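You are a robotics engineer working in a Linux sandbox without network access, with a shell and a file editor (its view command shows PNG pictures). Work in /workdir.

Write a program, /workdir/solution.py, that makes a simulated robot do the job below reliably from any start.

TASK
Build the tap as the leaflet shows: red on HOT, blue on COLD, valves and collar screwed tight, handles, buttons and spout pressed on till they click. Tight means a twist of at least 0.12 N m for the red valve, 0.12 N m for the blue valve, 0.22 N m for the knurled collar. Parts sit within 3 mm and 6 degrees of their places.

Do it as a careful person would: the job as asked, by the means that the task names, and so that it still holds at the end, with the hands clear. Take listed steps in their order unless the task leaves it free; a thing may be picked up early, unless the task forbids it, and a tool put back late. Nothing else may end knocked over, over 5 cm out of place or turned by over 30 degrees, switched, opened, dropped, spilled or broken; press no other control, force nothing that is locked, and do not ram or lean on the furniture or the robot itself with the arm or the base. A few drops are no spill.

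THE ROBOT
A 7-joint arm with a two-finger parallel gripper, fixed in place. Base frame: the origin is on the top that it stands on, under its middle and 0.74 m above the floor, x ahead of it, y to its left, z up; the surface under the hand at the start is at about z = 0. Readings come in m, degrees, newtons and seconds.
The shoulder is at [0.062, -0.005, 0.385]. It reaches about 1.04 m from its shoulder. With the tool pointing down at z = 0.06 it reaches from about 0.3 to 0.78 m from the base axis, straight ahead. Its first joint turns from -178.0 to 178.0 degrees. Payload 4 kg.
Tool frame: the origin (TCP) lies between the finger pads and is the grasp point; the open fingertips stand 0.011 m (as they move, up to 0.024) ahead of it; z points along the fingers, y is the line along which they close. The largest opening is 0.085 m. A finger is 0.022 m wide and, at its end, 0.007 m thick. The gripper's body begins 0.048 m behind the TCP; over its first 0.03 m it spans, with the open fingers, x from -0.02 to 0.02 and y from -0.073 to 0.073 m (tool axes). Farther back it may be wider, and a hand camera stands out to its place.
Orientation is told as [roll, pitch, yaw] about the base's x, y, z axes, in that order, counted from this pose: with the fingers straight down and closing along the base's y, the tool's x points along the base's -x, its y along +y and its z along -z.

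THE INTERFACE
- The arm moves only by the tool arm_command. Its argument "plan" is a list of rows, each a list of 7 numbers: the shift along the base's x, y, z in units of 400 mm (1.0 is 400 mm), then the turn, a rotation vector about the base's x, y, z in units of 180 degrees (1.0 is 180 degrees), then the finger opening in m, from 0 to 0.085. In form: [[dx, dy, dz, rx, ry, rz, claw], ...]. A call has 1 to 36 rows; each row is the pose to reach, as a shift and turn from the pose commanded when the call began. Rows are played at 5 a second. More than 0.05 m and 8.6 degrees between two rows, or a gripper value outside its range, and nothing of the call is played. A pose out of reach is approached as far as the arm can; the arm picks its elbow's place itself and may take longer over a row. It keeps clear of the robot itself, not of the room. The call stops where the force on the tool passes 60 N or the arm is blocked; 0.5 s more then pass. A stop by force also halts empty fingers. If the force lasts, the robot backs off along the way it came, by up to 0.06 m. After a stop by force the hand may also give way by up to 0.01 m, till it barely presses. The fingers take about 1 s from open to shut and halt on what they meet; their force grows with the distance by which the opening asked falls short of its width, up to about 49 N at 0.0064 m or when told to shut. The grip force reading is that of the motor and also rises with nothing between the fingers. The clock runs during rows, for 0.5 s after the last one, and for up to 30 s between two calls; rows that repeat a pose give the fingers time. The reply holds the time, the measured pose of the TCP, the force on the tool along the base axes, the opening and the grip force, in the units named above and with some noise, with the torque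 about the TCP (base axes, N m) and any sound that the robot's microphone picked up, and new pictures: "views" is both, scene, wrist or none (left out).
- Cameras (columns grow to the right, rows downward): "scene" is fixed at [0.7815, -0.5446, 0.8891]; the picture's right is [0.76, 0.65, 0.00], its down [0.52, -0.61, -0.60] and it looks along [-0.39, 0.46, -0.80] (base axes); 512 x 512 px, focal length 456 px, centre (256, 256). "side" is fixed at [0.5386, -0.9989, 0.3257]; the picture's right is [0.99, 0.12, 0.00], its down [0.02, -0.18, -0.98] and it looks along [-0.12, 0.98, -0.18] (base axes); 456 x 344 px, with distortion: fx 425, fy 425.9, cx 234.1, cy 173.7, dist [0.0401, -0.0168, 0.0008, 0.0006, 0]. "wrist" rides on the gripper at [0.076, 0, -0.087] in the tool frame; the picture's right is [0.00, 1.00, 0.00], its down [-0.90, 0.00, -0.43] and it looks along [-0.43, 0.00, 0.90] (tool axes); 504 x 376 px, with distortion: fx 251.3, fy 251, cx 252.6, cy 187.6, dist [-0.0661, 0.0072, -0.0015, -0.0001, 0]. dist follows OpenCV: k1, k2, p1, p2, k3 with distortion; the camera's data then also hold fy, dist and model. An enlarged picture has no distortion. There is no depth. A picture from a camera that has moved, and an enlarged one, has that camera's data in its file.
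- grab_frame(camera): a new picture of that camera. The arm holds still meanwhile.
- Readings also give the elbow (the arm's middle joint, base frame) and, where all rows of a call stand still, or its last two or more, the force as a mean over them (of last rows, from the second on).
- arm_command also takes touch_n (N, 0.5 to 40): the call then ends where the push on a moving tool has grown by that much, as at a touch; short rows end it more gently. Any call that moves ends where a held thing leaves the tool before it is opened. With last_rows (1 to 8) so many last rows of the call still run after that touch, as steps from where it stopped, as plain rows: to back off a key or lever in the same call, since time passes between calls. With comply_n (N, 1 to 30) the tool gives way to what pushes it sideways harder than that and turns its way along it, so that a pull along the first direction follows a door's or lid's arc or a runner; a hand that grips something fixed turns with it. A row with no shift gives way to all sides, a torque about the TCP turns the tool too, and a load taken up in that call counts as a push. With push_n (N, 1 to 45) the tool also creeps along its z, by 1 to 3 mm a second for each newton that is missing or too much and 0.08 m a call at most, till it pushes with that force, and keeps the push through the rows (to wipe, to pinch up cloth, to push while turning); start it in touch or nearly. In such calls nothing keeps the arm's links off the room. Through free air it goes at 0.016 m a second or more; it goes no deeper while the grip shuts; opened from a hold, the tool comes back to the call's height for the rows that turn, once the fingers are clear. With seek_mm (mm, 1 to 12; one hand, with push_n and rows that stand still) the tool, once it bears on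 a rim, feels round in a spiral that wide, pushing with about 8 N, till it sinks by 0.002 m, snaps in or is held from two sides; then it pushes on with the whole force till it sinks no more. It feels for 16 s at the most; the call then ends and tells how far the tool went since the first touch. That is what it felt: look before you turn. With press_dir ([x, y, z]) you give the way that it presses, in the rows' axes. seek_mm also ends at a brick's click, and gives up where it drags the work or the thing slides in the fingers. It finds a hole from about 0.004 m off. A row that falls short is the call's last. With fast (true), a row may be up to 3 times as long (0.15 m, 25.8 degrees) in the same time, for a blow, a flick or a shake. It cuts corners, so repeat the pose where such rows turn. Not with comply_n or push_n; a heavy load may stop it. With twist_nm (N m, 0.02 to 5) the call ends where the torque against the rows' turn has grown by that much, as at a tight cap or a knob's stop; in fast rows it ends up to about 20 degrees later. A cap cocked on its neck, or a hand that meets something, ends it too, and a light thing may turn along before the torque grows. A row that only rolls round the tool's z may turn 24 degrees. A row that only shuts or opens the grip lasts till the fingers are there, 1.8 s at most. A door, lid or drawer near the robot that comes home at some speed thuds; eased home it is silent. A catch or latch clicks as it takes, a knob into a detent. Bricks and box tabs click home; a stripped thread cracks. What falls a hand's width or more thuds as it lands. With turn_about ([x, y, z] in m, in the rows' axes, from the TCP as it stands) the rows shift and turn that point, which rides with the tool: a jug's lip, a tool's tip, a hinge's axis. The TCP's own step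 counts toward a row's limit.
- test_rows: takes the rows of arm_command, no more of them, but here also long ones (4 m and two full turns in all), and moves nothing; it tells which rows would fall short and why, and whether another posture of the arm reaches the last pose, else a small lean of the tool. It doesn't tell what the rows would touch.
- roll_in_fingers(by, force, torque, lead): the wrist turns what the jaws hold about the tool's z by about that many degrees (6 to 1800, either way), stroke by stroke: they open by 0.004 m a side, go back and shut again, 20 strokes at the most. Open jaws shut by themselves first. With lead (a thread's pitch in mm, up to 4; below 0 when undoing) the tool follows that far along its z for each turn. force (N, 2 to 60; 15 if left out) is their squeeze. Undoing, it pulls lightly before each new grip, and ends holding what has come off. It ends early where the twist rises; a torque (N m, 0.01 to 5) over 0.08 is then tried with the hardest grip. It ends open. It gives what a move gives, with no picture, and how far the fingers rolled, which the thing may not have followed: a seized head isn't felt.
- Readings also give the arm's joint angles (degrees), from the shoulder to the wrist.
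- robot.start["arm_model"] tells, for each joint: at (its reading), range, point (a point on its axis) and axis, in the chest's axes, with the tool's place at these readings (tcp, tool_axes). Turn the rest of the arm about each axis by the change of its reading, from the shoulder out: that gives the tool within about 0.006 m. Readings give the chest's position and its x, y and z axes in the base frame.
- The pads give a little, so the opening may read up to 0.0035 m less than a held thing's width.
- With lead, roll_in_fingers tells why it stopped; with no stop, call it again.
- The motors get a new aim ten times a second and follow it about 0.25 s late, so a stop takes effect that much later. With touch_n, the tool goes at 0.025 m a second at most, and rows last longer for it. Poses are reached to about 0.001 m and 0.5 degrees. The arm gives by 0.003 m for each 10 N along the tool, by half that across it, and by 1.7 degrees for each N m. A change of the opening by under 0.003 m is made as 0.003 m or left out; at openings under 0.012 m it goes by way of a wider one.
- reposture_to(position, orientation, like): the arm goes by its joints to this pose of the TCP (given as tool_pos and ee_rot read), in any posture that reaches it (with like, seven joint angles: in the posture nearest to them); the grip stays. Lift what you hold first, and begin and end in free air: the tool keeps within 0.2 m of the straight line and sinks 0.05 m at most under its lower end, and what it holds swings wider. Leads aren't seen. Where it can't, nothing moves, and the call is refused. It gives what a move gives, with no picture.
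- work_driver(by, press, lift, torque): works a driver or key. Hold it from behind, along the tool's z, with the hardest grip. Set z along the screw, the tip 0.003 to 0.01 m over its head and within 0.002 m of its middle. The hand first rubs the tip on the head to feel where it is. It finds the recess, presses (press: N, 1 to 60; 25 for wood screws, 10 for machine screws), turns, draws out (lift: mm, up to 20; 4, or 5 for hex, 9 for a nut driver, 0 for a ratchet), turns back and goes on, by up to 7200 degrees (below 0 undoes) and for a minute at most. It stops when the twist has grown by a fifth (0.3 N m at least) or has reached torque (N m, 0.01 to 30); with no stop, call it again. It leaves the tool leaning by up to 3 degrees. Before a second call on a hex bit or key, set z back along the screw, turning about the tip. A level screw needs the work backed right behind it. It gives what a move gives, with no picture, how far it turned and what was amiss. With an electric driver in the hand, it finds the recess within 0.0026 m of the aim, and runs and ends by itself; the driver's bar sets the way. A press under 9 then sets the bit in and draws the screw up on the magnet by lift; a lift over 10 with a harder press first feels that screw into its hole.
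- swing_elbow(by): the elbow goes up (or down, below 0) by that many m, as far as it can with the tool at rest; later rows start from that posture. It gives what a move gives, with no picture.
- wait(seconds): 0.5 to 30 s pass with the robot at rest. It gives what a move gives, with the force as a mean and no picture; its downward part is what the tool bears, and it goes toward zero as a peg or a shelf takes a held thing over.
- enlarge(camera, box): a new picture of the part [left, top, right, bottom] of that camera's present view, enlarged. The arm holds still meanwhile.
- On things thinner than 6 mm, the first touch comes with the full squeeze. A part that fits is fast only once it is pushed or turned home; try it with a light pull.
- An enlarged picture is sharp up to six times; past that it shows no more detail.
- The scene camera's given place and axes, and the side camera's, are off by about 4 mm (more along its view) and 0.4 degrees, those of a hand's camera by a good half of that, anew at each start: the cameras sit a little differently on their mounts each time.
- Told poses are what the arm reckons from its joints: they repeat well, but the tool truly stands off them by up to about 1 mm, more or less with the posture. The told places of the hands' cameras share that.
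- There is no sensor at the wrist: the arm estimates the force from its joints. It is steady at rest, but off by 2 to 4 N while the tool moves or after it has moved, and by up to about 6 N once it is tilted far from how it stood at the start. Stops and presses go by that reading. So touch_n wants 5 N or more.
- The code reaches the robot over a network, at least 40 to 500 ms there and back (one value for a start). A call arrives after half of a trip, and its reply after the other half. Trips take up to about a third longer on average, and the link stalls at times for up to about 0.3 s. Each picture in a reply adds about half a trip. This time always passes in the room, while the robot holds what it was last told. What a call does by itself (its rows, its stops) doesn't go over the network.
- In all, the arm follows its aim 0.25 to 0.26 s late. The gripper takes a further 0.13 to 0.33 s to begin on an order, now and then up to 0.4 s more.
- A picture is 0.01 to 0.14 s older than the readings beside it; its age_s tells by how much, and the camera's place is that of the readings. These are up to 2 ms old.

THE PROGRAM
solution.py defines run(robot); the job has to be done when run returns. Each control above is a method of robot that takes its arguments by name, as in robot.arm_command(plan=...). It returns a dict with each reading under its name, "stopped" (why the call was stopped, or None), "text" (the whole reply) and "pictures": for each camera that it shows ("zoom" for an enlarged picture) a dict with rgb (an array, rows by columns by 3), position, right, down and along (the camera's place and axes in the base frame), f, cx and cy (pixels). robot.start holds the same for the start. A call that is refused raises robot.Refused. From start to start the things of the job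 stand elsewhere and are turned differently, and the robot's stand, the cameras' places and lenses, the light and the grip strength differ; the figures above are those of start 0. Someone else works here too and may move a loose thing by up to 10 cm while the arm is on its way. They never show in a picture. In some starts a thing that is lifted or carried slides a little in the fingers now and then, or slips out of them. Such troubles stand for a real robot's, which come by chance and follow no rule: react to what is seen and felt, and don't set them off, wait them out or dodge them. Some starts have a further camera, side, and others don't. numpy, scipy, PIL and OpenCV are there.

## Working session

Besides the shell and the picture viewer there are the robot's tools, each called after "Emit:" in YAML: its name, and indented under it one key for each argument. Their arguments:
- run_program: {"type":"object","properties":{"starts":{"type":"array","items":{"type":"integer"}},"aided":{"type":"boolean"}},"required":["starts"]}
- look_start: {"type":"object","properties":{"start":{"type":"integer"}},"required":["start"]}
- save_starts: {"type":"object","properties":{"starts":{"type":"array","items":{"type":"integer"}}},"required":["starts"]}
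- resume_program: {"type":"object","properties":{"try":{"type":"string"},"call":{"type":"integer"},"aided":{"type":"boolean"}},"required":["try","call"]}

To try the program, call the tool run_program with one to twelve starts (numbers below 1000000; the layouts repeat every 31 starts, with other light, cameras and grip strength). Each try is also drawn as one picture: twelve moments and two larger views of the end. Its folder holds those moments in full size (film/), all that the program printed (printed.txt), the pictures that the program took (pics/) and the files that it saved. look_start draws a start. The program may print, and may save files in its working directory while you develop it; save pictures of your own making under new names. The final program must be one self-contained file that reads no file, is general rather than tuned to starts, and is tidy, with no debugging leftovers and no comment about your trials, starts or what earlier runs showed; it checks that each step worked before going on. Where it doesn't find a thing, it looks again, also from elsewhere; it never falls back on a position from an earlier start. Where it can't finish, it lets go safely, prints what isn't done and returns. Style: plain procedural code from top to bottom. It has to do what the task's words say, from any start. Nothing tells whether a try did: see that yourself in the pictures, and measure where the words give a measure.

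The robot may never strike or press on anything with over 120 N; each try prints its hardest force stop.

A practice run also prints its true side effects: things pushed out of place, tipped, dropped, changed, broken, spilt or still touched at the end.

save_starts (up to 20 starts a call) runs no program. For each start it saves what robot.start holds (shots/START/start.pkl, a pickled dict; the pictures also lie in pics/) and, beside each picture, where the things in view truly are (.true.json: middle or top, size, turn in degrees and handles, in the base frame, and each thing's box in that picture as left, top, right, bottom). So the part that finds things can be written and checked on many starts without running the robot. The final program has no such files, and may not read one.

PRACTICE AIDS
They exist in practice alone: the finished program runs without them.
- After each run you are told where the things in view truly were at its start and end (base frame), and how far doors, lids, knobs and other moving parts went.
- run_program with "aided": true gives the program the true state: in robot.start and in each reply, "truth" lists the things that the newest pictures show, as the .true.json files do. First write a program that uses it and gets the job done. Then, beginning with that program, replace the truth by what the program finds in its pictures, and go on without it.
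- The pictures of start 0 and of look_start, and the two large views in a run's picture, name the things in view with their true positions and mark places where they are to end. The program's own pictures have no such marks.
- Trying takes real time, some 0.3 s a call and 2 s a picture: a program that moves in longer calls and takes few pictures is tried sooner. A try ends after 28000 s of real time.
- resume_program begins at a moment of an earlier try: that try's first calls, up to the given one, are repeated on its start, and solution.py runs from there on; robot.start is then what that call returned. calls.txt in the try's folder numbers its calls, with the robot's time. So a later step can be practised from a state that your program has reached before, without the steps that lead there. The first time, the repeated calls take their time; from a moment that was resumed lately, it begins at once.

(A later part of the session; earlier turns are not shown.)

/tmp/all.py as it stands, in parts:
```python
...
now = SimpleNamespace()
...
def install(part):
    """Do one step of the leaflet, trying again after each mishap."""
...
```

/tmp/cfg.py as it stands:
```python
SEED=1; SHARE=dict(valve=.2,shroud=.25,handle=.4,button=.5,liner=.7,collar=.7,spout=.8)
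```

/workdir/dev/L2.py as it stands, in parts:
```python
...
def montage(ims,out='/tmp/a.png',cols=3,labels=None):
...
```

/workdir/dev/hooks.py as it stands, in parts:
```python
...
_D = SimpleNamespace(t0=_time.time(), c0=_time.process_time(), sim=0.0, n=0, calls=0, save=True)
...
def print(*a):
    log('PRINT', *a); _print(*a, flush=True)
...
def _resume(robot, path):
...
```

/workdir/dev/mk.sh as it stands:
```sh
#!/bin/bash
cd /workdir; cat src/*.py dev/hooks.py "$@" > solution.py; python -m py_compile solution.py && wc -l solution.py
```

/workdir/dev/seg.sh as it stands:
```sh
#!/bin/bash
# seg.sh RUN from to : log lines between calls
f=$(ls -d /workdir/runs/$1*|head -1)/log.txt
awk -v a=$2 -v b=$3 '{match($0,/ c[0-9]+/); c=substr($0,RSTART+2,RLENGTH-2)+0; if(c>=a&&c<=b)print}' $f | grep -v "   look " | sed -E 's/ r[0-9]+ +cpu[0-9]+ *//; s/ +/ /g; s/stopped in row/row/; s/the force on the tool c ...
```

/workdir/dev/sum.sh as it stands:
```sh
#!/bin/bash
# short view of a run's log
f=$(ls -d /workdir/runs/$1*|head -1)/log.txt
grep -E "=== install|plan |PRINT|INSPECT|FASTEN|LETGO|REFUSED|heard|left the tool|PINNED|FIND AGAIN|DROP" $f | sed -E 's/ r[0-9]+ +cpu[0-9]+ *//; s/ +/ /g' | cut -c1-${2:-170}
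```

```bash
cd /workdir && sleep 60; tail -3 /tmp/o1.txt | cut -c1-200; pgrep -af tum.py; for r in 45 62 64 44 43 46; do echo == $r; ls runs/040_start$r/ | grep -E "state_lost" | tr '\n' ' '; echo; done
```

```text
2 button 180 ok   r0.56 (-39.5 -102.2 16.0 | y 88s 72c {'rel90(tool44,fall3)': 1, 'rel0(tool45,fall2)': 1} 
3 button 50 ok   r0.54 (-65.4 -107.0 3.8 | ya 12s 26c {} 
3 button 90 ok   r0.54 (-66.8 -108.2 9.5 | ya 68s 49c {'rel90(tool0,fall-1)': 1} 
11246 timeout 560 python dev/tum.py 0 4 button
== 45
state_lost_c220.pkl state_lost_c305.pkl 
== 62
state_lost_c158.pkl state_lost_c260.pkl state_lost_c309.pkl state_lost_c414.pkl 
== 64
state_lost_c225.pkl state_lost_c308.pkl state_lost_c413.pkl state_lost_c450.pkl state_lost_c499.pkl state_lost_c507.pkl state_lost_c515.pkl state_lost_c97.pkl 
== 44
state_lost_c1059.pkl state_lost_c1068.pkl state_lost_c1071.pkl state_lost_c1074.pkl state_lost_c1077.pkl state_lost_c1080.pkl state_lost_c1083.pkl state_lost_c1086.pkl state_lost_c1089.pkl state_lost_c155.pkl state_lost_c282.pkl state_lost_c395.pkl state_lost_c498.pkl state_lost_c611.pkl state_lost_c708.pkl state_lost_c825.pkl 
== 43
state_lost_c170.pkl state_lost_c254.pkl state_lost_c288.pkl state_lost_c334.pkl state_lost_c389.pkl state_lost_c404.pkl state_lost_c414.pkl state_lost_c424.pkl state_lost_c434.pkl state_lost_c444.pkl state_lost_c468.pkl state_lost_c479.pkl state_lost_c500.pkl state_lost_c55.pkl state_lost_c82.pkl 
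== 46
state_lost_c1034.pkl state_lost_c1184.pkl state_lost_c1310.pkl state_lost_c1458.pkl state_lost_c1601.pkl state_lost_c163.pkl state_lost_c1754.pkl state_lost_c1887.pkl state_lost_c2034.pkl state_lost_c2214.pkl state_lost_c229.pkl state_lost_c332.pkl state_lost_c430.pkl state_lost_c485.pkl state_lost_c624.pkl state_lost_c759.pkl state_lost_c900.pkl 
```

```bash
cd /workdir && pkill -f tum.py; cat > dev/res.py <<'EOF'

def run(robot):
    import glob
    _resume(robot, sorted(glob.glob('/workdir/runs/%s/state_%s*' % (RUN, TAG)))[0]); _D.calls = CALL
    now.held = None
    for stage in (build_rest, withdraw):
        try: stage()
        except Mishap as m: print(m)
def build_rest():
    n = 0
    for part in now.parts:
        if not part.done and n < globals().get('ONLY', 99):
            install(part); n += 1
            print(part.name, part.done)
            if not part.done: break
EOF
cat > dev/rs.sh <<'EOF'
#!/bin/bash
# rs.sh RUN TAG CALL [ONLY]
cd /workdir; echo "RUN,TAG,CALL,ONLY='$1','$2',$3,${4:-1}" > /tmp/cfg.py; dev/mk.sh /tmp/cfg.py dev/res.py
EOF
chmod +x dev/rs.sh; dev/rs.sh 040_start34 lost_c293 293; sed -n 290,296p runs/040_start34/calls.txt | cut -c1-120
```

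```text
1968 solution.py
290 734.9 s arm_command
291 736.6 s arm_command
292 738.0 s arm_command
293 740.2 s arm_command
294 740.4 s enlarge
295 742.4 s enlarge
296 748.0 s reposture_to
```

Emit:
resume_program:
  try: "040_start34"
  call: 293
  aided: true

```text
start 34: the program ran to its end; ended at 876 s after 63 calls; force stops 0; side effects: none; picture: runs/042_start34/film.png
truly, at the start (base frame, m): valve shroud middle [0.65, 0.143, 0.01], turned -94.0 degrees; valve shroud middle [0.93, 0.114, 0.01], turned -148.0 degrees; white spout liner middle [0.524, 0.276, 0.016], turned 42.0 degrees; red valve middle [0.613, -0.178, 0.012], turned 103.0 degrees; red cross handle middle [0.593, 0.334, 0.011], turned 58.0 degrees; red index button middle [0.682, 0.333, 0.008], turned 125.0 degrees; blue valve middle [0.377, 0.077, 0.012], turned -35.0 degrees; blue cross handle middle [0.464, 0.222, 0.011], turned 8.0 degrees; blue index button middle [0.729, 0.253, 0.008], turned -79.0 degrees; knurled collar middle [0.638, 0.396, 0.012], turned -142.0 degrees; swan neck spout middle [0.349, -0.066, 0.081], turned 45.0 degrees; leaflet middle [0.29, 0.314, 0.133], turned 44.0 degrees
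truly, at the end (base frame, m): valve shroud middle [0.587, 0.177, 0.08], turned -89.0 degrees; valve shroud middle [0.46, 0.049, 0.08], turned -30.0 degrees; white spout liner middle [0.524, 0.276, 0.016], turned 42.0 degrees; red valve middle [0.46, 0.049, 0.078], turned -150.0 degrees; red cross handle middle [0.46, 0.049, 0.104], turned 45.0 degrees; red index button middle [0.46, 0.049, 0.118], turned -134.0 degrees; blue valve middle [0.587, 0.177, 0.078], turned 1.0 degrees; blue cross handle middle [0.587, 0.177, 0.104], turned -45.0 degrees; blue index button middle [0.729, 0.253, 0.008], turned -79.0 degrees; knurled collar middle [0.638, 0.396, 0.012], turned -142.0 degrees; swan neck spout middle [0.349, -0.066, 0.081], turned 45.0 degrees; leaflet middle [0.29, 0.314, 0.133], turned 44.0 degrees
red button on HOT True
```

```bash
cd /workdir && dev/sum.sh 042_start34 210; dev/rs.sh 040_start62 lost_c414 414
```

```text
[ 0 c293] === install red button on HOT
[ 742 c294] FIND AGAIN red button on HOT
[ 758 c302] PINNED red button on HOT (array([248.5, 12.9, 7.7]), '(248.5 12.9 15.7 | yaw -50.8 tilt 179.8)') TRUE red index button [248.3 13.9 8.4] yaw -208 tilt 180
[ 758 c302] plan red button on HOT tool (251.7 21.2 29.2 | yaw 69.2 tilt 30.0) camup -0.50 width 0.019 open 0.035 J [38. 82. 0. 25. 29. 82. 70.] detour
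[ 805 c318] LETGO red button on HOT (-4.5 -131.5 11.0 | yaw -35.9 tilt 90.1)
[ 826 c327] PINNED red button on HOT (array([ -9.8, -138.3, 7.3]), '(-9.9 -138.4 -0.7 | yaw 73.1 tilt 0.7)') TRUE red index button [ -9.5 -136.7 8.4] yaw -211 tilt 0
[ 826 c327] plan red button on HOT tool (-6.9 -136.7 30.5 | yaw 28.0 tilt 15.0) camup -0.26 width 0.019 open 0.035 J [ 9. 59. 0. 76. 17. 53. 53.] 
[ 856 c343] LETGO red button on HOT (-89.7 -0.1 112.4 | yaw 179.9 tilt 0.2)
[ 861 c348] INSPECT red button on HOT (-89.7 0.0 110.8 | yaw -179.2 tilt 0.4)
[ 869 c351] . arm_c 12 (-89.7 0.6 150.4 | yaw 58.2 tilt 0.1) w0.0 F [-5.9 0.1 30.2] J [ -2 36 -12 114 14 32 83] {'push_n': 30, 'press_dir': [0, 0, -1]} >> heard: snap
[ 870 c352] FASTEN red button on HOT True (-89.7 0.0 111.1 | yaw -179.2 tilt 0.4)
[ 873 c355] INSPECT red button on HOT (-90.0 0.0 109.7 | yaw -179.2 tilt 0.3)
[ 873 c355] PRINT red button on HOT True
1968 solution.py
```

Emit:
resume_program:
  try: "040_start62"
  call: 414
  aided: true

```text
start 62: the program ran to its end; ended at 1135 s after 71 calls; force stops 0; side effects: none; picture: runs/043_start62/film.png
truly, at the start (base frame, m): valve shroud middle [0.418, -0.153, 0.01], turned -159.0 degrees; valve shroud middle [0.288, -0.113, 0.01], turned -117.0 degrees; white spout liner middle [0.334, -0.201, 0.016], turned -24.0 degrees; red valve middle [0.366, 0.033, 0.012], turned -64.0 degrees; red cross handle middle [0.722, -0.199, 0.011], turned 116.0 degrees; red index button middle [0.493, 0.077, 0.008], turned -177.0 degrees; blue valve middle [0.319, 0.221, 0.012], turned 71.0 degrees; blue cross handle middle [0.528, -0.276, 0.011], turned 23.0 degrees; blue index button middle [0.61, -0.218, 0.008], turned -176.0 degrees; knurled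 collar middle [0.63, -0.271, 0.012], turned -135.0 degrees; swan neck spout middle [0.323, 0.111, 0.081], turned -45.0 degrees; leaflet middle [0.738, 0.111, 0.133], turned -33.0 degrees
truly, at the end (base frame, m): valve shroud middle [0.439, 0.0, 0.08], turned -148.0 degrees; valve shroud middle [0.566, -0.128, 0.08], turned -71.0 degrees; white spout liner middle [0.503, -0.064, 0.076], turned -98.0 degrees; red valve middle [0.438, 0.0, 0.078], turned -15.0 degrees; red cross handle middle [0.438, 0.0, 0.104], turned 135.0 degrees; red index button middle [0.438, 0.0, 0.118], turned 134.0 degrees; blue valve middle [0.566, -0.127, 0.078], turned -180.0 degrees; blue cross handle middle [0.566, -0.127, 0.104], turned 45.0 degrees; blue index button middle [0.566, -0.127, 0.118], turned -47.0 degrees; knurled collar middle [0.63, -0.271, 0.012], turned -135.0 degrees; swan neck spout middle [0.323, 0.111, 0.081], turned -45.0 degrees; leaflet middle [0.738, 0.111, 0.133], turned -33.0 degrees
liner True
```

```bash
cd /workdir; dev/sum.sh 043_start62 210; ls runs | tail -3; diff <(cat src/*.py) <(cat old/src_041/*.py) | head -120
```

```text
[ 0 c414] === install liner
[ 978 c415] FIND AGAIN liner
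[ 998 c423] PINNED liner (array([ 32.6, -267.4, 15. ]), '(32.6 -267.3 30.6 | yaw 48.7 tilt 179.6)') TRUE white spout liner [ 32.1 -267.9 16.5] yaw 76 tilt 180
[ 998 c423] plan liner tool (32.2 -260.6 38.4 | yaw 93.8 tilt 30.0) camup -0.50 width 0.0258 open 0.041800000000000004 J [-22. 49. 0. 113. 48. 39. 27.] detour
[1050 c440] LETGO liner (143.4 -188.8 14.6 | yaw -25.6 tilt 90.6)
[1071 c451] PINNED liner (array([ 145. , -176.4, 14.1]), '(138.3 -190.4 12.0 | yaw 154.3 tilt 82.3)') TRUE white spout liner [ 145. -177.2 15.5] yaw -78 tilt 82
[1071 c451] plan liner tool (153.6 -158.7 35.1 | yaw -115.7 tilt 45.0) camup 0.71 width 0.032 open 0.048 J [ -18. 78. 0. 44. 26. 96. -149.] 
[1111 c469] LETGO liner (-0.1 1.1 78.3 | yaw -149.9 tilt 0.4)
[1123 c477] INSPECT liner (0.1 0.2 77.6 | yaw -151.0 tilt 1.1)
[1130 c481] FASTEN liner True (0.1 0.3 60.8 | yaw -151.0 tilt 1.1)
[1133 c484] INSPECT liner (0.4 -0.0 59.5 | yaw -151.5 tilt 0.2)
[1133 c484] PRINT liner True
041_start66
042_start34
043_start62
569,571c569
<     deeper = {'button': waist((0, 0, 10), 19, 8, ROUND, cost=0.5, span=span),
<               'liner': waist((0, 0, 10), 25.8, 8, ROUND, span=(-10, 8))}.get(kind, [])
<     return waist((0, 0, height), width, depth, ROUND, span=span) + deeper + ends(length, 4.5 if kind == 'button' else 7)
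---
>     return waist((0, 0, height), width, depth, ROUND, span=span) + ends(length, 4.5 if kind == 'button' else 7)
1325c1323
<         return cost + fall / (2 * MM), SimpleNamespace(target=target, joints=joints, opening=opening, rise=rise)
---
>         return cost + fall / (4 * MM), SimpleNamespace(target=target, joints=joints, opening=opening, rise=rise)
1378,1401c1376,1382
<     attitudes = [shift(-pose[:3, 3]) @ pose]
<     if tilt is not None:
<         change = angle_between(pose[:3, 2], Z) - tilt
<         attitudes = [turn(across, way * change) @ attitudes[0] for way in (1, -1)]
<     rests = [resting(part.solid, attitude, 0) for attitude in attitudes
<              if tilt is None or abs(angle_between(attitude[:3, 2], Z) - tilt) < 12]
<     return [shift(spot) @ turn(Z, yaw) @ rest for rest in rests for yaw in ROUND]
< 
< 
< def grip_for_righting(part, pose, spot, others):
<     """A grip by which a part in that pose can be put down more upright at a spot, and the poses for that.
< 
<     A part that stands on its head goes on its side first; a handle is let go where it topples the right way.
<     """
<     def righted(tool, _=None):
<         return table_poses(part, pose, spot, tool[:3, 1], goal), LIFT
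< 
<     tilt = angle_between(pose[:3, 2], Z)
<     goals = [0] if tilt < 105 else [tilt - 103] if part.kind == 'handle' else [90, 103]
<     for goal in goals if tilt > 10 and part.kind not in ('valve', 'spout') else ():
<         grip = choose_grip(part, pose, righted, others)
<         if grip:
<             return grip, righted(pose @ inverse(grip.hold))[0]
<     return None, []
---
>     change = 0 if tilt is None else angle_between(pose[:3, 2], Z) - tilt
>     for way in (1, -1):
>         attitude = turn(across, way * change) @ shift(-pose[:3, 3]) @ pose
>         if tilt is None or abs(angle_between(attitude[:3, 2], Z) - tilt) < 12:
>             first = resting(part.solid, attitude, 0)
>             return [shift(spot) @ turn(Z, yaw) @ first for yaw in ROUND]
>     return []
1406,1407c1387,1388
<     def leads_on(pose):
<         return grip_for_seat(part, pose, others) or grip_for_righting(part, pose, spot, others)[0]
---
>     def righted(tool, _=None):
>         return table_poses(part, part.pose, spot, tool[:3, 1], 0 if tilt < 105 else tilt - 103), LIFT
1409c1390
<     others = obstacles(part)
---
>     others, tilt = obstacles(part), angle_between(part.pose[:3, 2], Z)
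1414,1418c1395,1401
<         grip, part.detour = grip_for_righting(part, part.pose, spot, others)
<         if not grip:
<             poses = table_poses(part, part.pose, spot)
<             part.detour = list(filter(leads_on, poses[::2])) or poses
<             grip = choose_grip(part, part.pose, lambda *_: (part.detour, LIFT), others)
---
>         grip = part.kind not in ('valve', 'spout') and choose_grip(part, part.pose, righted, others)
>         if grip:
>             part.detour = righted(part.pose @ inverse(grip.hold))[0]
>             return grip
>         poses = table_poses(part, part.pose, spot)
>         part.detour = [pose for pose in poses[::2] if grip_for_seat(part, pose, others)] or poses
>         grip = choose_grip(part, part.pose, lambda *_: (part.detour, LIFT), others)
```

```bash
cd /workdir && dev/sum.sh 040_start44 200 | tail -42; echo; dev/sum.sh 040_start64 200 | tail -40
```

```text
[2510 c977] INSPECT blue handle on COLD (89.4 0.1 93.8 | yaw -90.2 tilt 1.0)
[2510 c977] === install red button on HOT
[2510 c977] plan red button on HOT tool (-79.3 -74.6 31.9 | yaw 95.6 tilt 15.0) camup 0.26 width 0.019 open 0.035 J [ -19. 74. 0. 38. 15. 74. -115.] 
[2544 c995] LETGO red button on HOT (-90.1 0.7 112.3 | yaw 0.1 tilt 0.3)
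[2549 c1000] INSPECT red button on HOT (-89.9 0.0 111.0 | yaw 1.0 tilt 0.2)
[2556 c1004] . arm_c 12 (-90.7 -0.2 150.3 | yaw -139.3 tilt 0.3) w0.0 F [-11. 6.5 30.1] J [-30 62 5 50 -5 67 31] {'push_n': 30, 'press_dir': [0, 0, -1]} >> heard: snap
[2557 c1005] FASTEN red button on HOT True (-89.9 0.0 111.0 | yaw 1.0 tilt 0.2)
[2560 c1008] INSPECT red button on HOT (-90.1 -0.1 110.0 | yaw 0.9 tilt 0.2)
[2560 c1008] === install blue button on COLD
[2560 c1008] plan blue button on COLD tool (318.5 76.8 31.8 | yaw 179.7 tilt 15.0) camup -0.26 width 0.019 open 0.035 J [-33. 42. 0. 130. -8. 23. -4.] 
[2587 c1026] LETGO blue button on COLD (90.5 -0.5 112.1 | yaw 0.1 tilt 0.2)
[2592 c1031] INSPECT blue button on COLD (89.6 -0.7 111.7 | yaw -3.8 tilt 0.2)
[2599 c1034] . arm_c 12 (89.7 -0.2 150.6 | yaw -130.4 tilt 0.1) w0.0 F [-8.7 3.6 30.1] J [-30 42 -4 96 4 41 29] {'push_n': 30, 'press_dir': [0, 0, -1]} >> heard: snap
[2600 c1035] FASTEN blue button on COLD True (89.6 -0.7 111.3 | yaw -3.8 tilt 0.2)
[2602 c1038] INSPECT blue button on COLD (89.4 -0.7 111.3 | yaw -4.4 tilt 0.5)
[2609 c1041] INSPECT blue button on COLD (90.1 -0.4 110.4 | yaw -2.5 tilt 0.4)
[2609 c1041] === install liner
[2609 c1041] plan liner tool (236.3 -272.9 46.2 | yaw -21.4 tilt 0.1) camup -0.00 width 0.032 open 0.048 J [ 8. 51. 0. 90. -0. 40. 106.] 
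[2626 c1055] DROP liner (-0.2 -0.1 90.8 | yaw -150.2 tilt 0.2)
[2630 c1057] PRINT liner: the held thing left the tool (test)
[2630 c1057] PRINT liner: it slipped out of the fingers
[2634 c1059] FIND AGAIN liner
[2649 c1065] PINNED liner None TRUE white spout liner [80. 69.8 16.9] yaw -269 tilt 180
[2649 c1067] PRINT liner: the place is out of reach
[2658 c1068] FIND AGAIN liner
[2658 c1070] PRINT liner: the place is out of reach
[2663 c1071] FIND AGAIN liner
[2663 c1073] PRINT liner: the place is out of reach
[2667 c1074] FIND AGAIN liner
[2667 c1076] PRINT liner: the place is out of reach
[2671 c1077] FIND AGAIN liner
[2671 c1079] PRINT liner: the place is out of reach
[2675 c1080] FIND AGAIN liner
[2675 c1082] PRINT liner: the place is out of reach
[2679 c1083] FIND AGAIN liner
[2679 c1085] PRINT liner: the place is out of reach
[2684 c1086] FIND AGAIN liner
[2684 c1088] PRINT liner: the place is out of reach
[2689 c1089] FIND AGAIN liner
[2689 c1092] PRINT liner: the place is out of reach
[2689 c1092] PRINT Not done: liner, collar, spout
[2689 c1092] PRINT real 3793

[1625 c643] plan liner tool (2.7 -136.5 25.3 | yaw -77.6 tilt 45.0) camup -0.71 width 0.032 open 0.048 J [-14. 82. 0. 36. -14. 106. -17.] detour
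[1631 c645] plan liner NO GRIP
[1694 c662] PINNED liner (array([ 44.6, -111.6, 15.7]), '(44.7 -111.7 31.3 | yaw 12.9 tilt 179.4)') TRUE white spout liner [ 43.7 -112.8 16.3] yaw 91 tilt 180
[1694 c662] plan liner tool (37.2 -115.6 25.9 | yaw -152.7 tilt 45.0) camup -0.71 width 0.032 open 0.048 J [-27. 61. 0. 96. -61. 53. -30.] detour
[1716 c666] plan liner NO GRIP
[1777 c682] PINNED liner (array([ -2.6, -113.4, 15.3]), '(-2.6 -113.6 30.9 | yaw -50.8 tilt 179.4)') TRUE white spout liner [ 43.7 -112.8 16.3] yaw 91 tilt 180
[1777 c682] plan liner tool (2.6 -119.9 25.4 | yaw -50.6 tilt 45.0) camup -0.71 width 0.032 open 0.048 J [ -5. 83. 0. 34. -1. 109. -1.] detour
[1794 c687] plan liner NO GRIP
[1860 c704] PINNED liner (array([ 46.2, -113.9, 15.9]), '(46.2 -114.0 31.5 | yaw -29.7 tilt 179.5)') TRUE white spout liner [ 45.1 -114.2 16.3] yaw 90 tilt 180
[1860 c704] plan liner tool (39.1 -118.2 26.0 | yaw -149.9 tilt 45.0) camup -0.71 width 0.032 open 0.048 J [-27. 62. 0. 94. -58. 54. -30.] detour
[1882 c708] plan liner NO GRIP
[1942 c723] PINNED liner (array([ -2. , -114.8, 16. ]), '(-2.1 -114.9 31.6 | yaw -36.9 tilt 179.5)') TRUE white spout liner [ 45.1 -114.2 16.3] yaw 90 tilt 180
[1942 c723] plan liner tool (6.4 -115.9 26.1 | yaw -6.5 tilt 45.0) camup -0.71 width 0.032 open 0.048 J [ 9. 76. 0. 51. 20. 94. 23.] detour
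[1967 c727] plan liner NO GRIP
[2026 c743] PINNED liner (array([ 44.1, -115.7, 15.7]), '(44.1 -115.8 31.3 | yaw 15.1 tilt 179.4)') TRUE white spout liner [ 43. -116.3 16.3] yaw 89 tilt 180
[2026 c743] plan liner tool (40.0 -122.9 25.8 | yaw -120.2 tilt 45.0) camup -0.71 width 0.032 open 0.048 J [-22. 70. 0. 67. -35. 77. -34.] detour
[2045 c747] plan liner NO GRIP
[2111 c765] PINNED liner (array([ -2.5, -118. , 15.1]), '(-2.5 -118.0 30.7 | yaw -47.9 tilt 179.7)') TRUE white spout liner [ 43. -116.3 16.3] yaw 89 tilt 180
[2111 c765] plan liner NO GRIP
[2176 c782] PINNED liner (array([ 8.7, -124.6, 15.8]), '(8.7 -124.7 31.4 | yaw 134.8 tilt 179.4)') TRUE white spout liner [ 7.7 -126.3 16.3] yaw 92 tilt 180
[2176 c782] plan liner tool (6.5 -132.7 25.9 | yaw -105.7 tilt 45.0) camup -0.71 width 0.032 open 0.048 J [-21. 74. 0. 56. -26. 88. -29.] detour
[2194 c786] plan liner NO GRIP
[2260 c803] PINNED liner (array([ 22.9, -123.3, 15.7]), '(22.9 -123.4 31.3 | yaw -46.9 tilt 179.7)') TRUE white spout liner [ 21.8 -124.9 16.3] yaw 86 tilt 180
[2260 c803] plan liner tool (18.5 -130.4 25.8 | yaw -121.9 tilt 45.0) camup -0.71 width 0.032 open 0.048 J [-24. 69. 0. 70. -35. 76. -33.] detour
[2280 c807] plan liner NO GRIP
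[2342 c823] PINNED liner (array([ -20.2, -124.5, 15.6]), '(-20.1 -124.6 31.2 | yaw 62.7 tilt 179.5)') TRUE white spout liner [ -21.3 -125.7 16.3] yaw 86 tilt 180
[2342 c823] plan liner tool (-11.8 -124.2 25.7 | yaw 3.0 tilt 45.0) camup -0.71 width 0.032 open 0.048 J [10. 72. 0. 61. 25. 86. 27.] detour
[2361 c827] plan liner NO GRIP
[2425 c843] PINNED liner (array([ 23.2, -108. , 15.4]), '(23.2 -108.0 31.0 | yaw -50.9 tilt 179.9)') TRUE white spout liner [ 21.8 -109.3 16.3] yaw 86 tilt 180
[2425 c843] plan liner tool (31.6 -108.9 25.5 | yaw -6.0 tilt 45.0) camup -0.71 width 0.032 open 0.048 J [11. 78. 0. 46. 20. 97. 23.] detour
[2447 c848] plan liner NO GRIP
[2510 c865] PINNED liner (array([ -23.6, -109. , 15.2]), '(-23.7 -109.1 30.8 | yaw -38.9 tilt 179.7)') TRUE white spout liner [ -24.2 -110.1 16.3] yaw 86 tilt 180
[2510 c865] plan liner tool (-30.4 -113.9 25.3 | yaw -143.9 tilt 45.0) camup -0.71 width 0.032 open 0.048 J [-33. 62. 0. 94. -49. 58. -26.] detour
[2527 c869] plan liner NO GRIP
[2581 c884] PINNED liner (array([ -19.7, -108.3, 15.6]), '(-19.7 -108.4 31.2 | yaw 74.2 tilt 179.4)') TRUE white spout liner [ -24.2 -110.1 16.3] yaw 86 tilt 180
[2581 c884] plan liner tool (-23.9 -115.5 25.7 | yaw -121.1 tilt 45.0) camup -0.71 width 0.032 open 0.048 J [-28. 67. 0. 76. -33. 74. -28.] detour
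[2600 c888] plan liner NO GRIP
[2661 c904] PINNED liner (array([ -7.2, -109.6, 14.9]), '(-7.1 -109.8 30.5 | yaw 74.2 tilt 179.3)') TRUE white spout liner [ -7.9 -110.8 16.3] yaw 84 tilt 180
[2668 c905] PRINT Not done: liner, collar, spout
[2668 c905] PRINT real 4224
```

```bash
cd /workdir && dev/sum.sh 040_start43 200 | tail -45
```

```text
[1029 c370] plan red button on HOT tool (-188.1 -255.1 30.7 | yaw -51.2 tilt 15.0) camup -0.26 width 0.019 open 0.035 J [-15. 46. 0. 113. -16. 35. -22.] 
[1056 c385] DROP red button on HOT (-89.3 -0.0 136.5 | yaw 0.1 tilt 0.4)
[1059 c387] PRINT red button on HOT: the held thing left the tool (test)
[1059 c387] PRINT red button on HOT: it slipped out of the fingers
[1064 c389] FIND AGAIN red button on HOT
[1073 c394] PINNED red button on HOT None TRUE red index button [-228.8 6.7 8.8] yaw 174 tilt 45
[1096 c403] PINNED red button on HOT (array([-228. , 7. , 8.2]), '(-231.8 2.9 2.5 | yaw 149.5 tilt 44.7)') TRUE red index button [-228.8 6.7 8.8] yaw 174 tilt 45
[1096 c403] plan red button on HOT NO GRIP
[1096 c403] PRINT red button on HOT: there is no room to grip it
[1128 c404] FIND AGAIN red button on HOT
[1147 c413] PINNED red button on HOT (array([-227.5, 7.2, 8.4]), '(-231.3 3.1 2.7 | yaw 130.4 tilt 44.4)') TRUE red index button [-228.8 6.7 8.8] yaw 174 tilt 45
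[1147 c413] plan red button on HOT NO GRIP
[1147 c413] PRINT red button on HOT: there is no room to grip it
[1179 c414] FIND AGAIN red button on HOT
[1198 c423] PINNED red button on HOT (array([-227.9, 7.2, 8.1]), '(-231.9 3.2 2.4 | yaw 115.2 tilt 44.7)') TRUE red index button [-228.8 6.7 8.8] yaw 174 tilt 45
[1198 c423] plan red button on HOT NO GRIP
[1198 c423] PRINT red button on HOT: there is no room to grip it
[1229 c424] FIND AGAIN red button on HOT
[1248 c433] PINNED red button on HOT (array([-227.8, 7.3, 8.6]), '(-231.6 3.2 2.9 | yaw 130.1 tilt 45.0)') TRUE red index button [-228.8 6.7 8.8] yaw 174 tilt 45
[1248 c433] plan red button on HOT NO GRIP
[1248 c433] PRINT red button on HOT: there is no room to grip it
[1280 c434] FIND AGAIN red button on HOT
[1300 c443] PINNED red button on HOT (array([-227.8, 6.8, 8.5]), '(-231.5 2.1 3.3 | yaw 142.0 tilt 49.4)') TRUE red index button [-228.8 6.7 8.8] yaw 174 tilt 45
[1300 c443] plan red button on HOT NO GRIP
[1300 c443] PRINT red button on HOT: there is no room to grip it
[1332 c444] FIND AGAIN red button on HOT
[1349 c453] PINNED red button on HOT None TRUE red index button [-228.8 6.7 8.8] yaw 174 tilt 45
[1383 c467] PINNED red button on HOT (array([-227.7, 7. , 8.4]), '(-231.5 2.9 2.7 | yaw 121.9 tilt 44.5)') TRUE red index button [-228.8 6.7 8.8] yaw 174 tilt 45
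[1383 c467] plan red button on HOT NO GRIP
[1383 c467] PRINT red button on HOT: there is no room to grip it
[1415 c468] FIND AGAIN red button on HOT
[1434 c478] PINNED red button on HOT (array([-227.3, 7.3, 9.3]), '(-231.1 3.1 3.6 | yaw 157.2 tilt 44.5)') TRUE red index button [-228.8 6.7 8.8] yaw 174 tilt 45
[1434 c478] plan red button on HOT NO GRIP
[1434 c478] PRINT red button on HOT: there is no room to grip it
[1466 c479] FIND AGAIN red button on HOT
[1480 c487] PINNED red button on HOT None TRUE red index button [-228.8 6.7 8.8] yaw 174 tilt 45
[1511 c499] PINNED red button on HOT (array([-227.7, 7. , 8.8]), '(-231.8 2.6 3.5 | yaw 137.0 tilt 48.6)') TRUE red index button [-228.8 6.7 8.8] yaw 174 tilt 45
[1511 c499] plan red button on HOT NO GRIP
[1511 c499] PRINT red button on HOT: there is no room to grip it
[1543 c500] FIND AGAIN red button on HOT
[1563 c509] PINNED red button on HOT (array([-227.5, 7.1, 8.6]), '(-231.2 3.0 2.8 | yaw 129.3 tilt 44.0)') TRUE red index button [-228.8 6.7 8.8] yaw 174 tilt 45
[1563 c509] plan red button on HOT NO GRIP
[1563 c509] PRINT red button on HOT: there is no room to grip it
[1595 c510] PRINT Not done: red button on HOT, blue button on COLD, liner, collar, spout
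[1595 c510] PRINT real 2575
```

View /workdir/runs/040_start43/film.png

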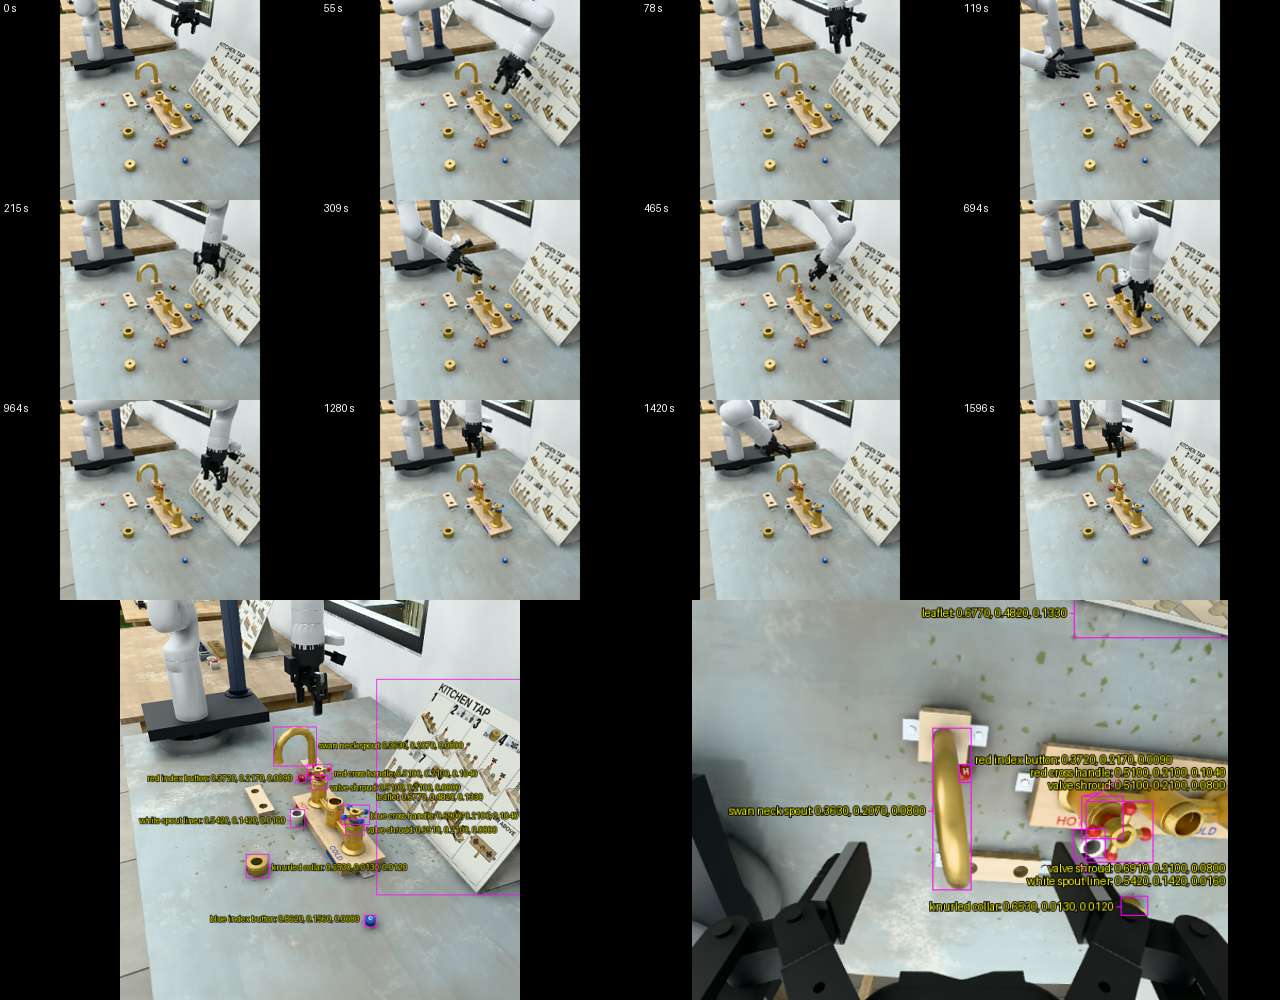

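```bash
cd /workdir && dev/sum.sh 040_start43 170 | grep -E "DROP|PINNED|PRINT" | head -24; grep "KNOWN spout" runs/040_start43/log.txt; ls runs/040_start43/pics | head -5; ls runs/040_start43/pics | wc -l
```

```text
[ 87 c53 ] PRINT red valve on HOT: it is not where it was
[ 111 c66 ] PINNED red valve on HOT (array([-258. , -53.4, 12.1]), '(-280.6 -37.2 8.3 | yaw 54.3 tilt 82.3)') TRUE red valve [-258.8 -53.3 12.8] yaw 54 tilt 82
[ 169 c78 ] DROP red valve on HOT (-44.8 171.1 104.2 | yaw 39.4 tilt 70.9)
[ 173 c80 ] PRINT red valve on HOT: the held thing left the tool (test)
[ 173 c80 ] PRINT red valve on HOT: it slipped out of the fingers
[ 198 c92 ] PINNED red valve on HOT (array([ 10.3, 167.9, 13.3]), '(-17.4 166.1 9.7 | yaw 93.8 tilt 82.5)') TRUE red valve [ 9.2 167.7 13. ] yaw -73 tilt 82
[ 265 c117] PINNED red valve on HOT (array([ -49.9, -199.8, 13.4]), '(-77.6 -201.6 9.5 | yaw 93.6 tilt 81.9)') TRUE red valve [ -50.8 -200.3 12.8] yaw -73 tilt 82
[ 485 c166] DROP blue valve on COLD (26.2 85.1 116.3 | yaw 60.8 tilt 41.2)
[ 489 c168] PRINT blue valve on COLD: the held thing left the tool (test)
[ 489 c168] PRINT blue valve on COLD: it slipped out of the fingers
[ 510 c178] PINNED blue valve on COLD (array([-30.1, 66.4, 13.2]), '(-2.3 66.7 9.6 | yaw -89.3 tilt 82.6)') TRUE blue valve [-30.8 66.7 12.9] yaw 78 tilt 82
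[ 570 c201] PINNED blue valve on COLD (array([ -49.5, -200.3, 13.2]), '(-21.7 -199.7 9.7 | yaw -88.9 tilt 82.9)') TRUE blue valve [ -50.8 -200.3 12.8] yaw 77 tilt 82
[ 777 c250] DROP shroud on HOT (-89.9 0.7 119.3 | yaw -29.7 tilt 0.3)
[ 781 c252] PRINT shroud on HOT: the held thing left the tool (test)
[ 781 c252] PRINT shroud on HOT: it slipped out of the fingers
[ 801 c260] PINNED shroud on HOT (array([-90.7, 0.3, 80.1]), '(-90.8 0.4 70.1 | yaw -3.7 tilt 1.3)') TRUE valve shroud [ 207.2 -238.4 9.9] yaw 50 tilt 0
[ 845 c282] DROP shroud on COLD (90.1 0.1 82.2 | yaw 14.9 tilt 0.2)
[ 868 c286] PRINT shroud on COLD: stopped in row 3: the held thing left the tool; the commanded pose is now the measured one
[ 868 c286] PRINT shroud on COLD: it slipped out of the fingers
[ 885 c294] PINNED shroud on COLD (array([90.7, 0.1, 80.1]), '(90.8 0.1 70.1 | yaw 60.9 tilt 0.4)') TRUE valve shroud [90.2 -0.4 80. ] yaw 53 tilt 0
[ 953 c332] PRINT blue handle on COLD: it is not where it was
[ 975 c342] PINNED blue handle on COLD (array([ 81.5, 104.3, 11.1]), '(81.4 104.3 0.1 | yaw 62.6 tilt 0.5)') TRUE blue cross handle [ 81.2 103.6 11. ] yaw 63 tilt 0
[1056 c385] DROP red button on HOT (-89.3 -0.0 136.5 | yaw 0.1 tilt 0.4)
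[1059 c387] PRINT red button on HOT: the held thing left the tool (test)
[  77 c49  r105  cpu17 ]   KNOWN spout (array([0.3477, 0.2073, 0.078 ]), 0.2, '(-252.9 52.1 3.8 | yaw 0.2 tilt 3.4)')
000_scene.json
000_scene.png
000_side.json
000_side.png
000_wrist.json
306
```

```bash
cd /workdir && dev/seg.sh 040_start43 64 79 170 | grep -v "fit #" | grep -v "like " | head -40; ls runs/040_start43/film; cat > /tmp/t.py <<'EOF'
exec(open('/workdir/dev/L2.py').read())
fs=sorted(glob.glob('/workdir/runs/040_start43/film/*'))
ims=[];lab=[]
for f in fs:
    if not f.endswith(('png','jpg')): continue
    im=np.array(Image.open(f).convert('RGB'))
    if im.shape[0]!=512: continue
    ims.append(cv2.resize(im[130:290,160:320],None,fx=2,fy=2,interpolation=cv2.INTER_CUBIC)); lab.append(os.path.basename(f))
montage(ims[:12],cols=4,labels=lab)
EOF
python /tmp/t.py
```

```text
[ 110 c64 ] . repos 0 (-260.5 -166.8 123.6 | yaw 89.1 tilt 59.9) w85.0 F [-1.8 1.2 1.7] J [-39 60 0 122 127 -59 2] 
[ 111 c65 ] . arm_c 1 (-260.8 -167.4 123.0 | yaw 88.9 tilt 60.0) w85.0 F [-3.4 2.7 2. ] J [-39 60 0 121 127 -59 2] 
[ 111 c66 ] PINNED red valve on HOT (array([-258. , -53.4, 12.1]), '(-280.6 -37.2 8.3 | yaw 54.3 tilt 82.3)') TRUE red valve [-258.8 -53.3 12.8] yaw 54 tilt 82
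[ 111 c66 ] plan red valve on HOT tool (-247.0 -61.3 27.0 | yaw 144.1 tilt 45.0) camup 0.71 width 0.0277 open 0.0437 J [ 3. 60. 0. 100. 150. -62. -14.] 
[ 118 c67 ] . arm_c 1 (-260.9 -167.3 123.0 | yaw 88.9 tilt 60.0) w43.2 F [-3.3 2.7 2.1] J [-39 60 0 121 127 -59 2] 
[ 118 c67 ] route 2 0.02
[ 121 c68 ] . repos 0 (-201.0 -92.7 139.0 | yaw 144.0 tilt 44.9) w43.2 F [-1.7 -0.3 -0.3] J [ -1 56 0 92 155 -74 -19] 
[ 122 c69 ] . arm_c 2 (-247.5 -61.0 81.6 | yaw 144.0 tilt 45.0) w43.2 F [-0.9 1.3 1.6] J [ 1 60 -2 100 152 -61 -16] 
[ 122 c70 ] match red valve on HOT 0.14 (-280.6 -38.7 8.3 | yaw 54.3 tilt 82.3)
[ 124 c71 ] . arm_c 1 (-245.6 -61.3 56.6 | yaw 145.3 tilt 46.1) w43.2 F [-1.4 0.6 0.3] J [ 1 64 -2 97 152 -61 -14] 
[ 125 c72 ] . arm_c 1 (-246.1 -61.4 56.7 | yaw 145.2 tilt 46.0) w43.2 F [-1.2 1.2 0.4] J [ 1 64 -2 98 152 -61 -14] 
[ 128 c73 ] . arm_c 7 (-246.3 -61.4 26.4 | yaw 145.2 tilt 46.1) w43.2 F [-1.2 0.5 -0.4] J [ 1 68 -2 96 152 -59 -13] {'touch_n': 12} 
[ 129 c74 ] . arm_c 1 (-246.2 -61.7 26.8 | yaw 145.5 tilt 46.0) w27.5 F [-0.7 0.8 1.7] J [ 1 68 -2 96 152 -59 -13] 
[ 131 c75 ] . arm_c 3 (-246.7 -61.0 81.3 | yaw 145.6 tilt 45.9) w27.5 F [-0.3 2.6 -6.6] J [ 1 61 -2 99 153 -62 -15] 
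[ 131 c75 ] route 3 0.02
[ 147 c76 ] . arm_c 2 (-170.7 -61.7 104.0 | yaw 145.6 tilt 46.1) w27.5 F [-1.4 2.1 -0.3] J [ 2 63 -1 82 154 -76 -21] 
[ 147 c76 ] route 3 0.02
[ 167 c77 ] . repos 0 (-64.8 102.3 118.3 | yaw 149.2 tilt 41.6) w27.2 F [-1.7 0.5 -0.8] J [ 12 57 0 89 122 -51 -6] 
[ 169 c78 ] . repos 0 (-33.3 134.3 128.9 | yaw 145.8 tilt 41.8) w27.2 F [-3.9 1.8 0.1] J [ 16 56 0 91 112 -44 -1] 
[ 169 c78 ] DROP red valve on HOT (-44.8 171.1 104.2 | yaw 39.4 tilt 70.9)
[ 171 c79 ] . arm_c 3 (-33.1 133.8 129.0 | yaw 145.8 tilt 41.8) w47.2 F [-4. 1.7 0.9] J [ 15 56 0 91 112 -44 -2] 
00_0s.png
01_55s.png
02_78s.png
03_119s.png
04_215s.png
05_309s.png
06_465s.png
07_694s.png
08_964s.png
09_1280s.png
10_1420s.png
11_1596s.pngTraceback (most recent call last):
  File "/tmp/t.py", line 9, in <module>
    montage(ims[:12],cols=4,labels=lab)
    ~~~~~~~^^^^^^^^^^^^^^^^^^^^^^^^^^^^
  File "<string>", line 34, in montage
ValueError: max() iterable argument is empty
```

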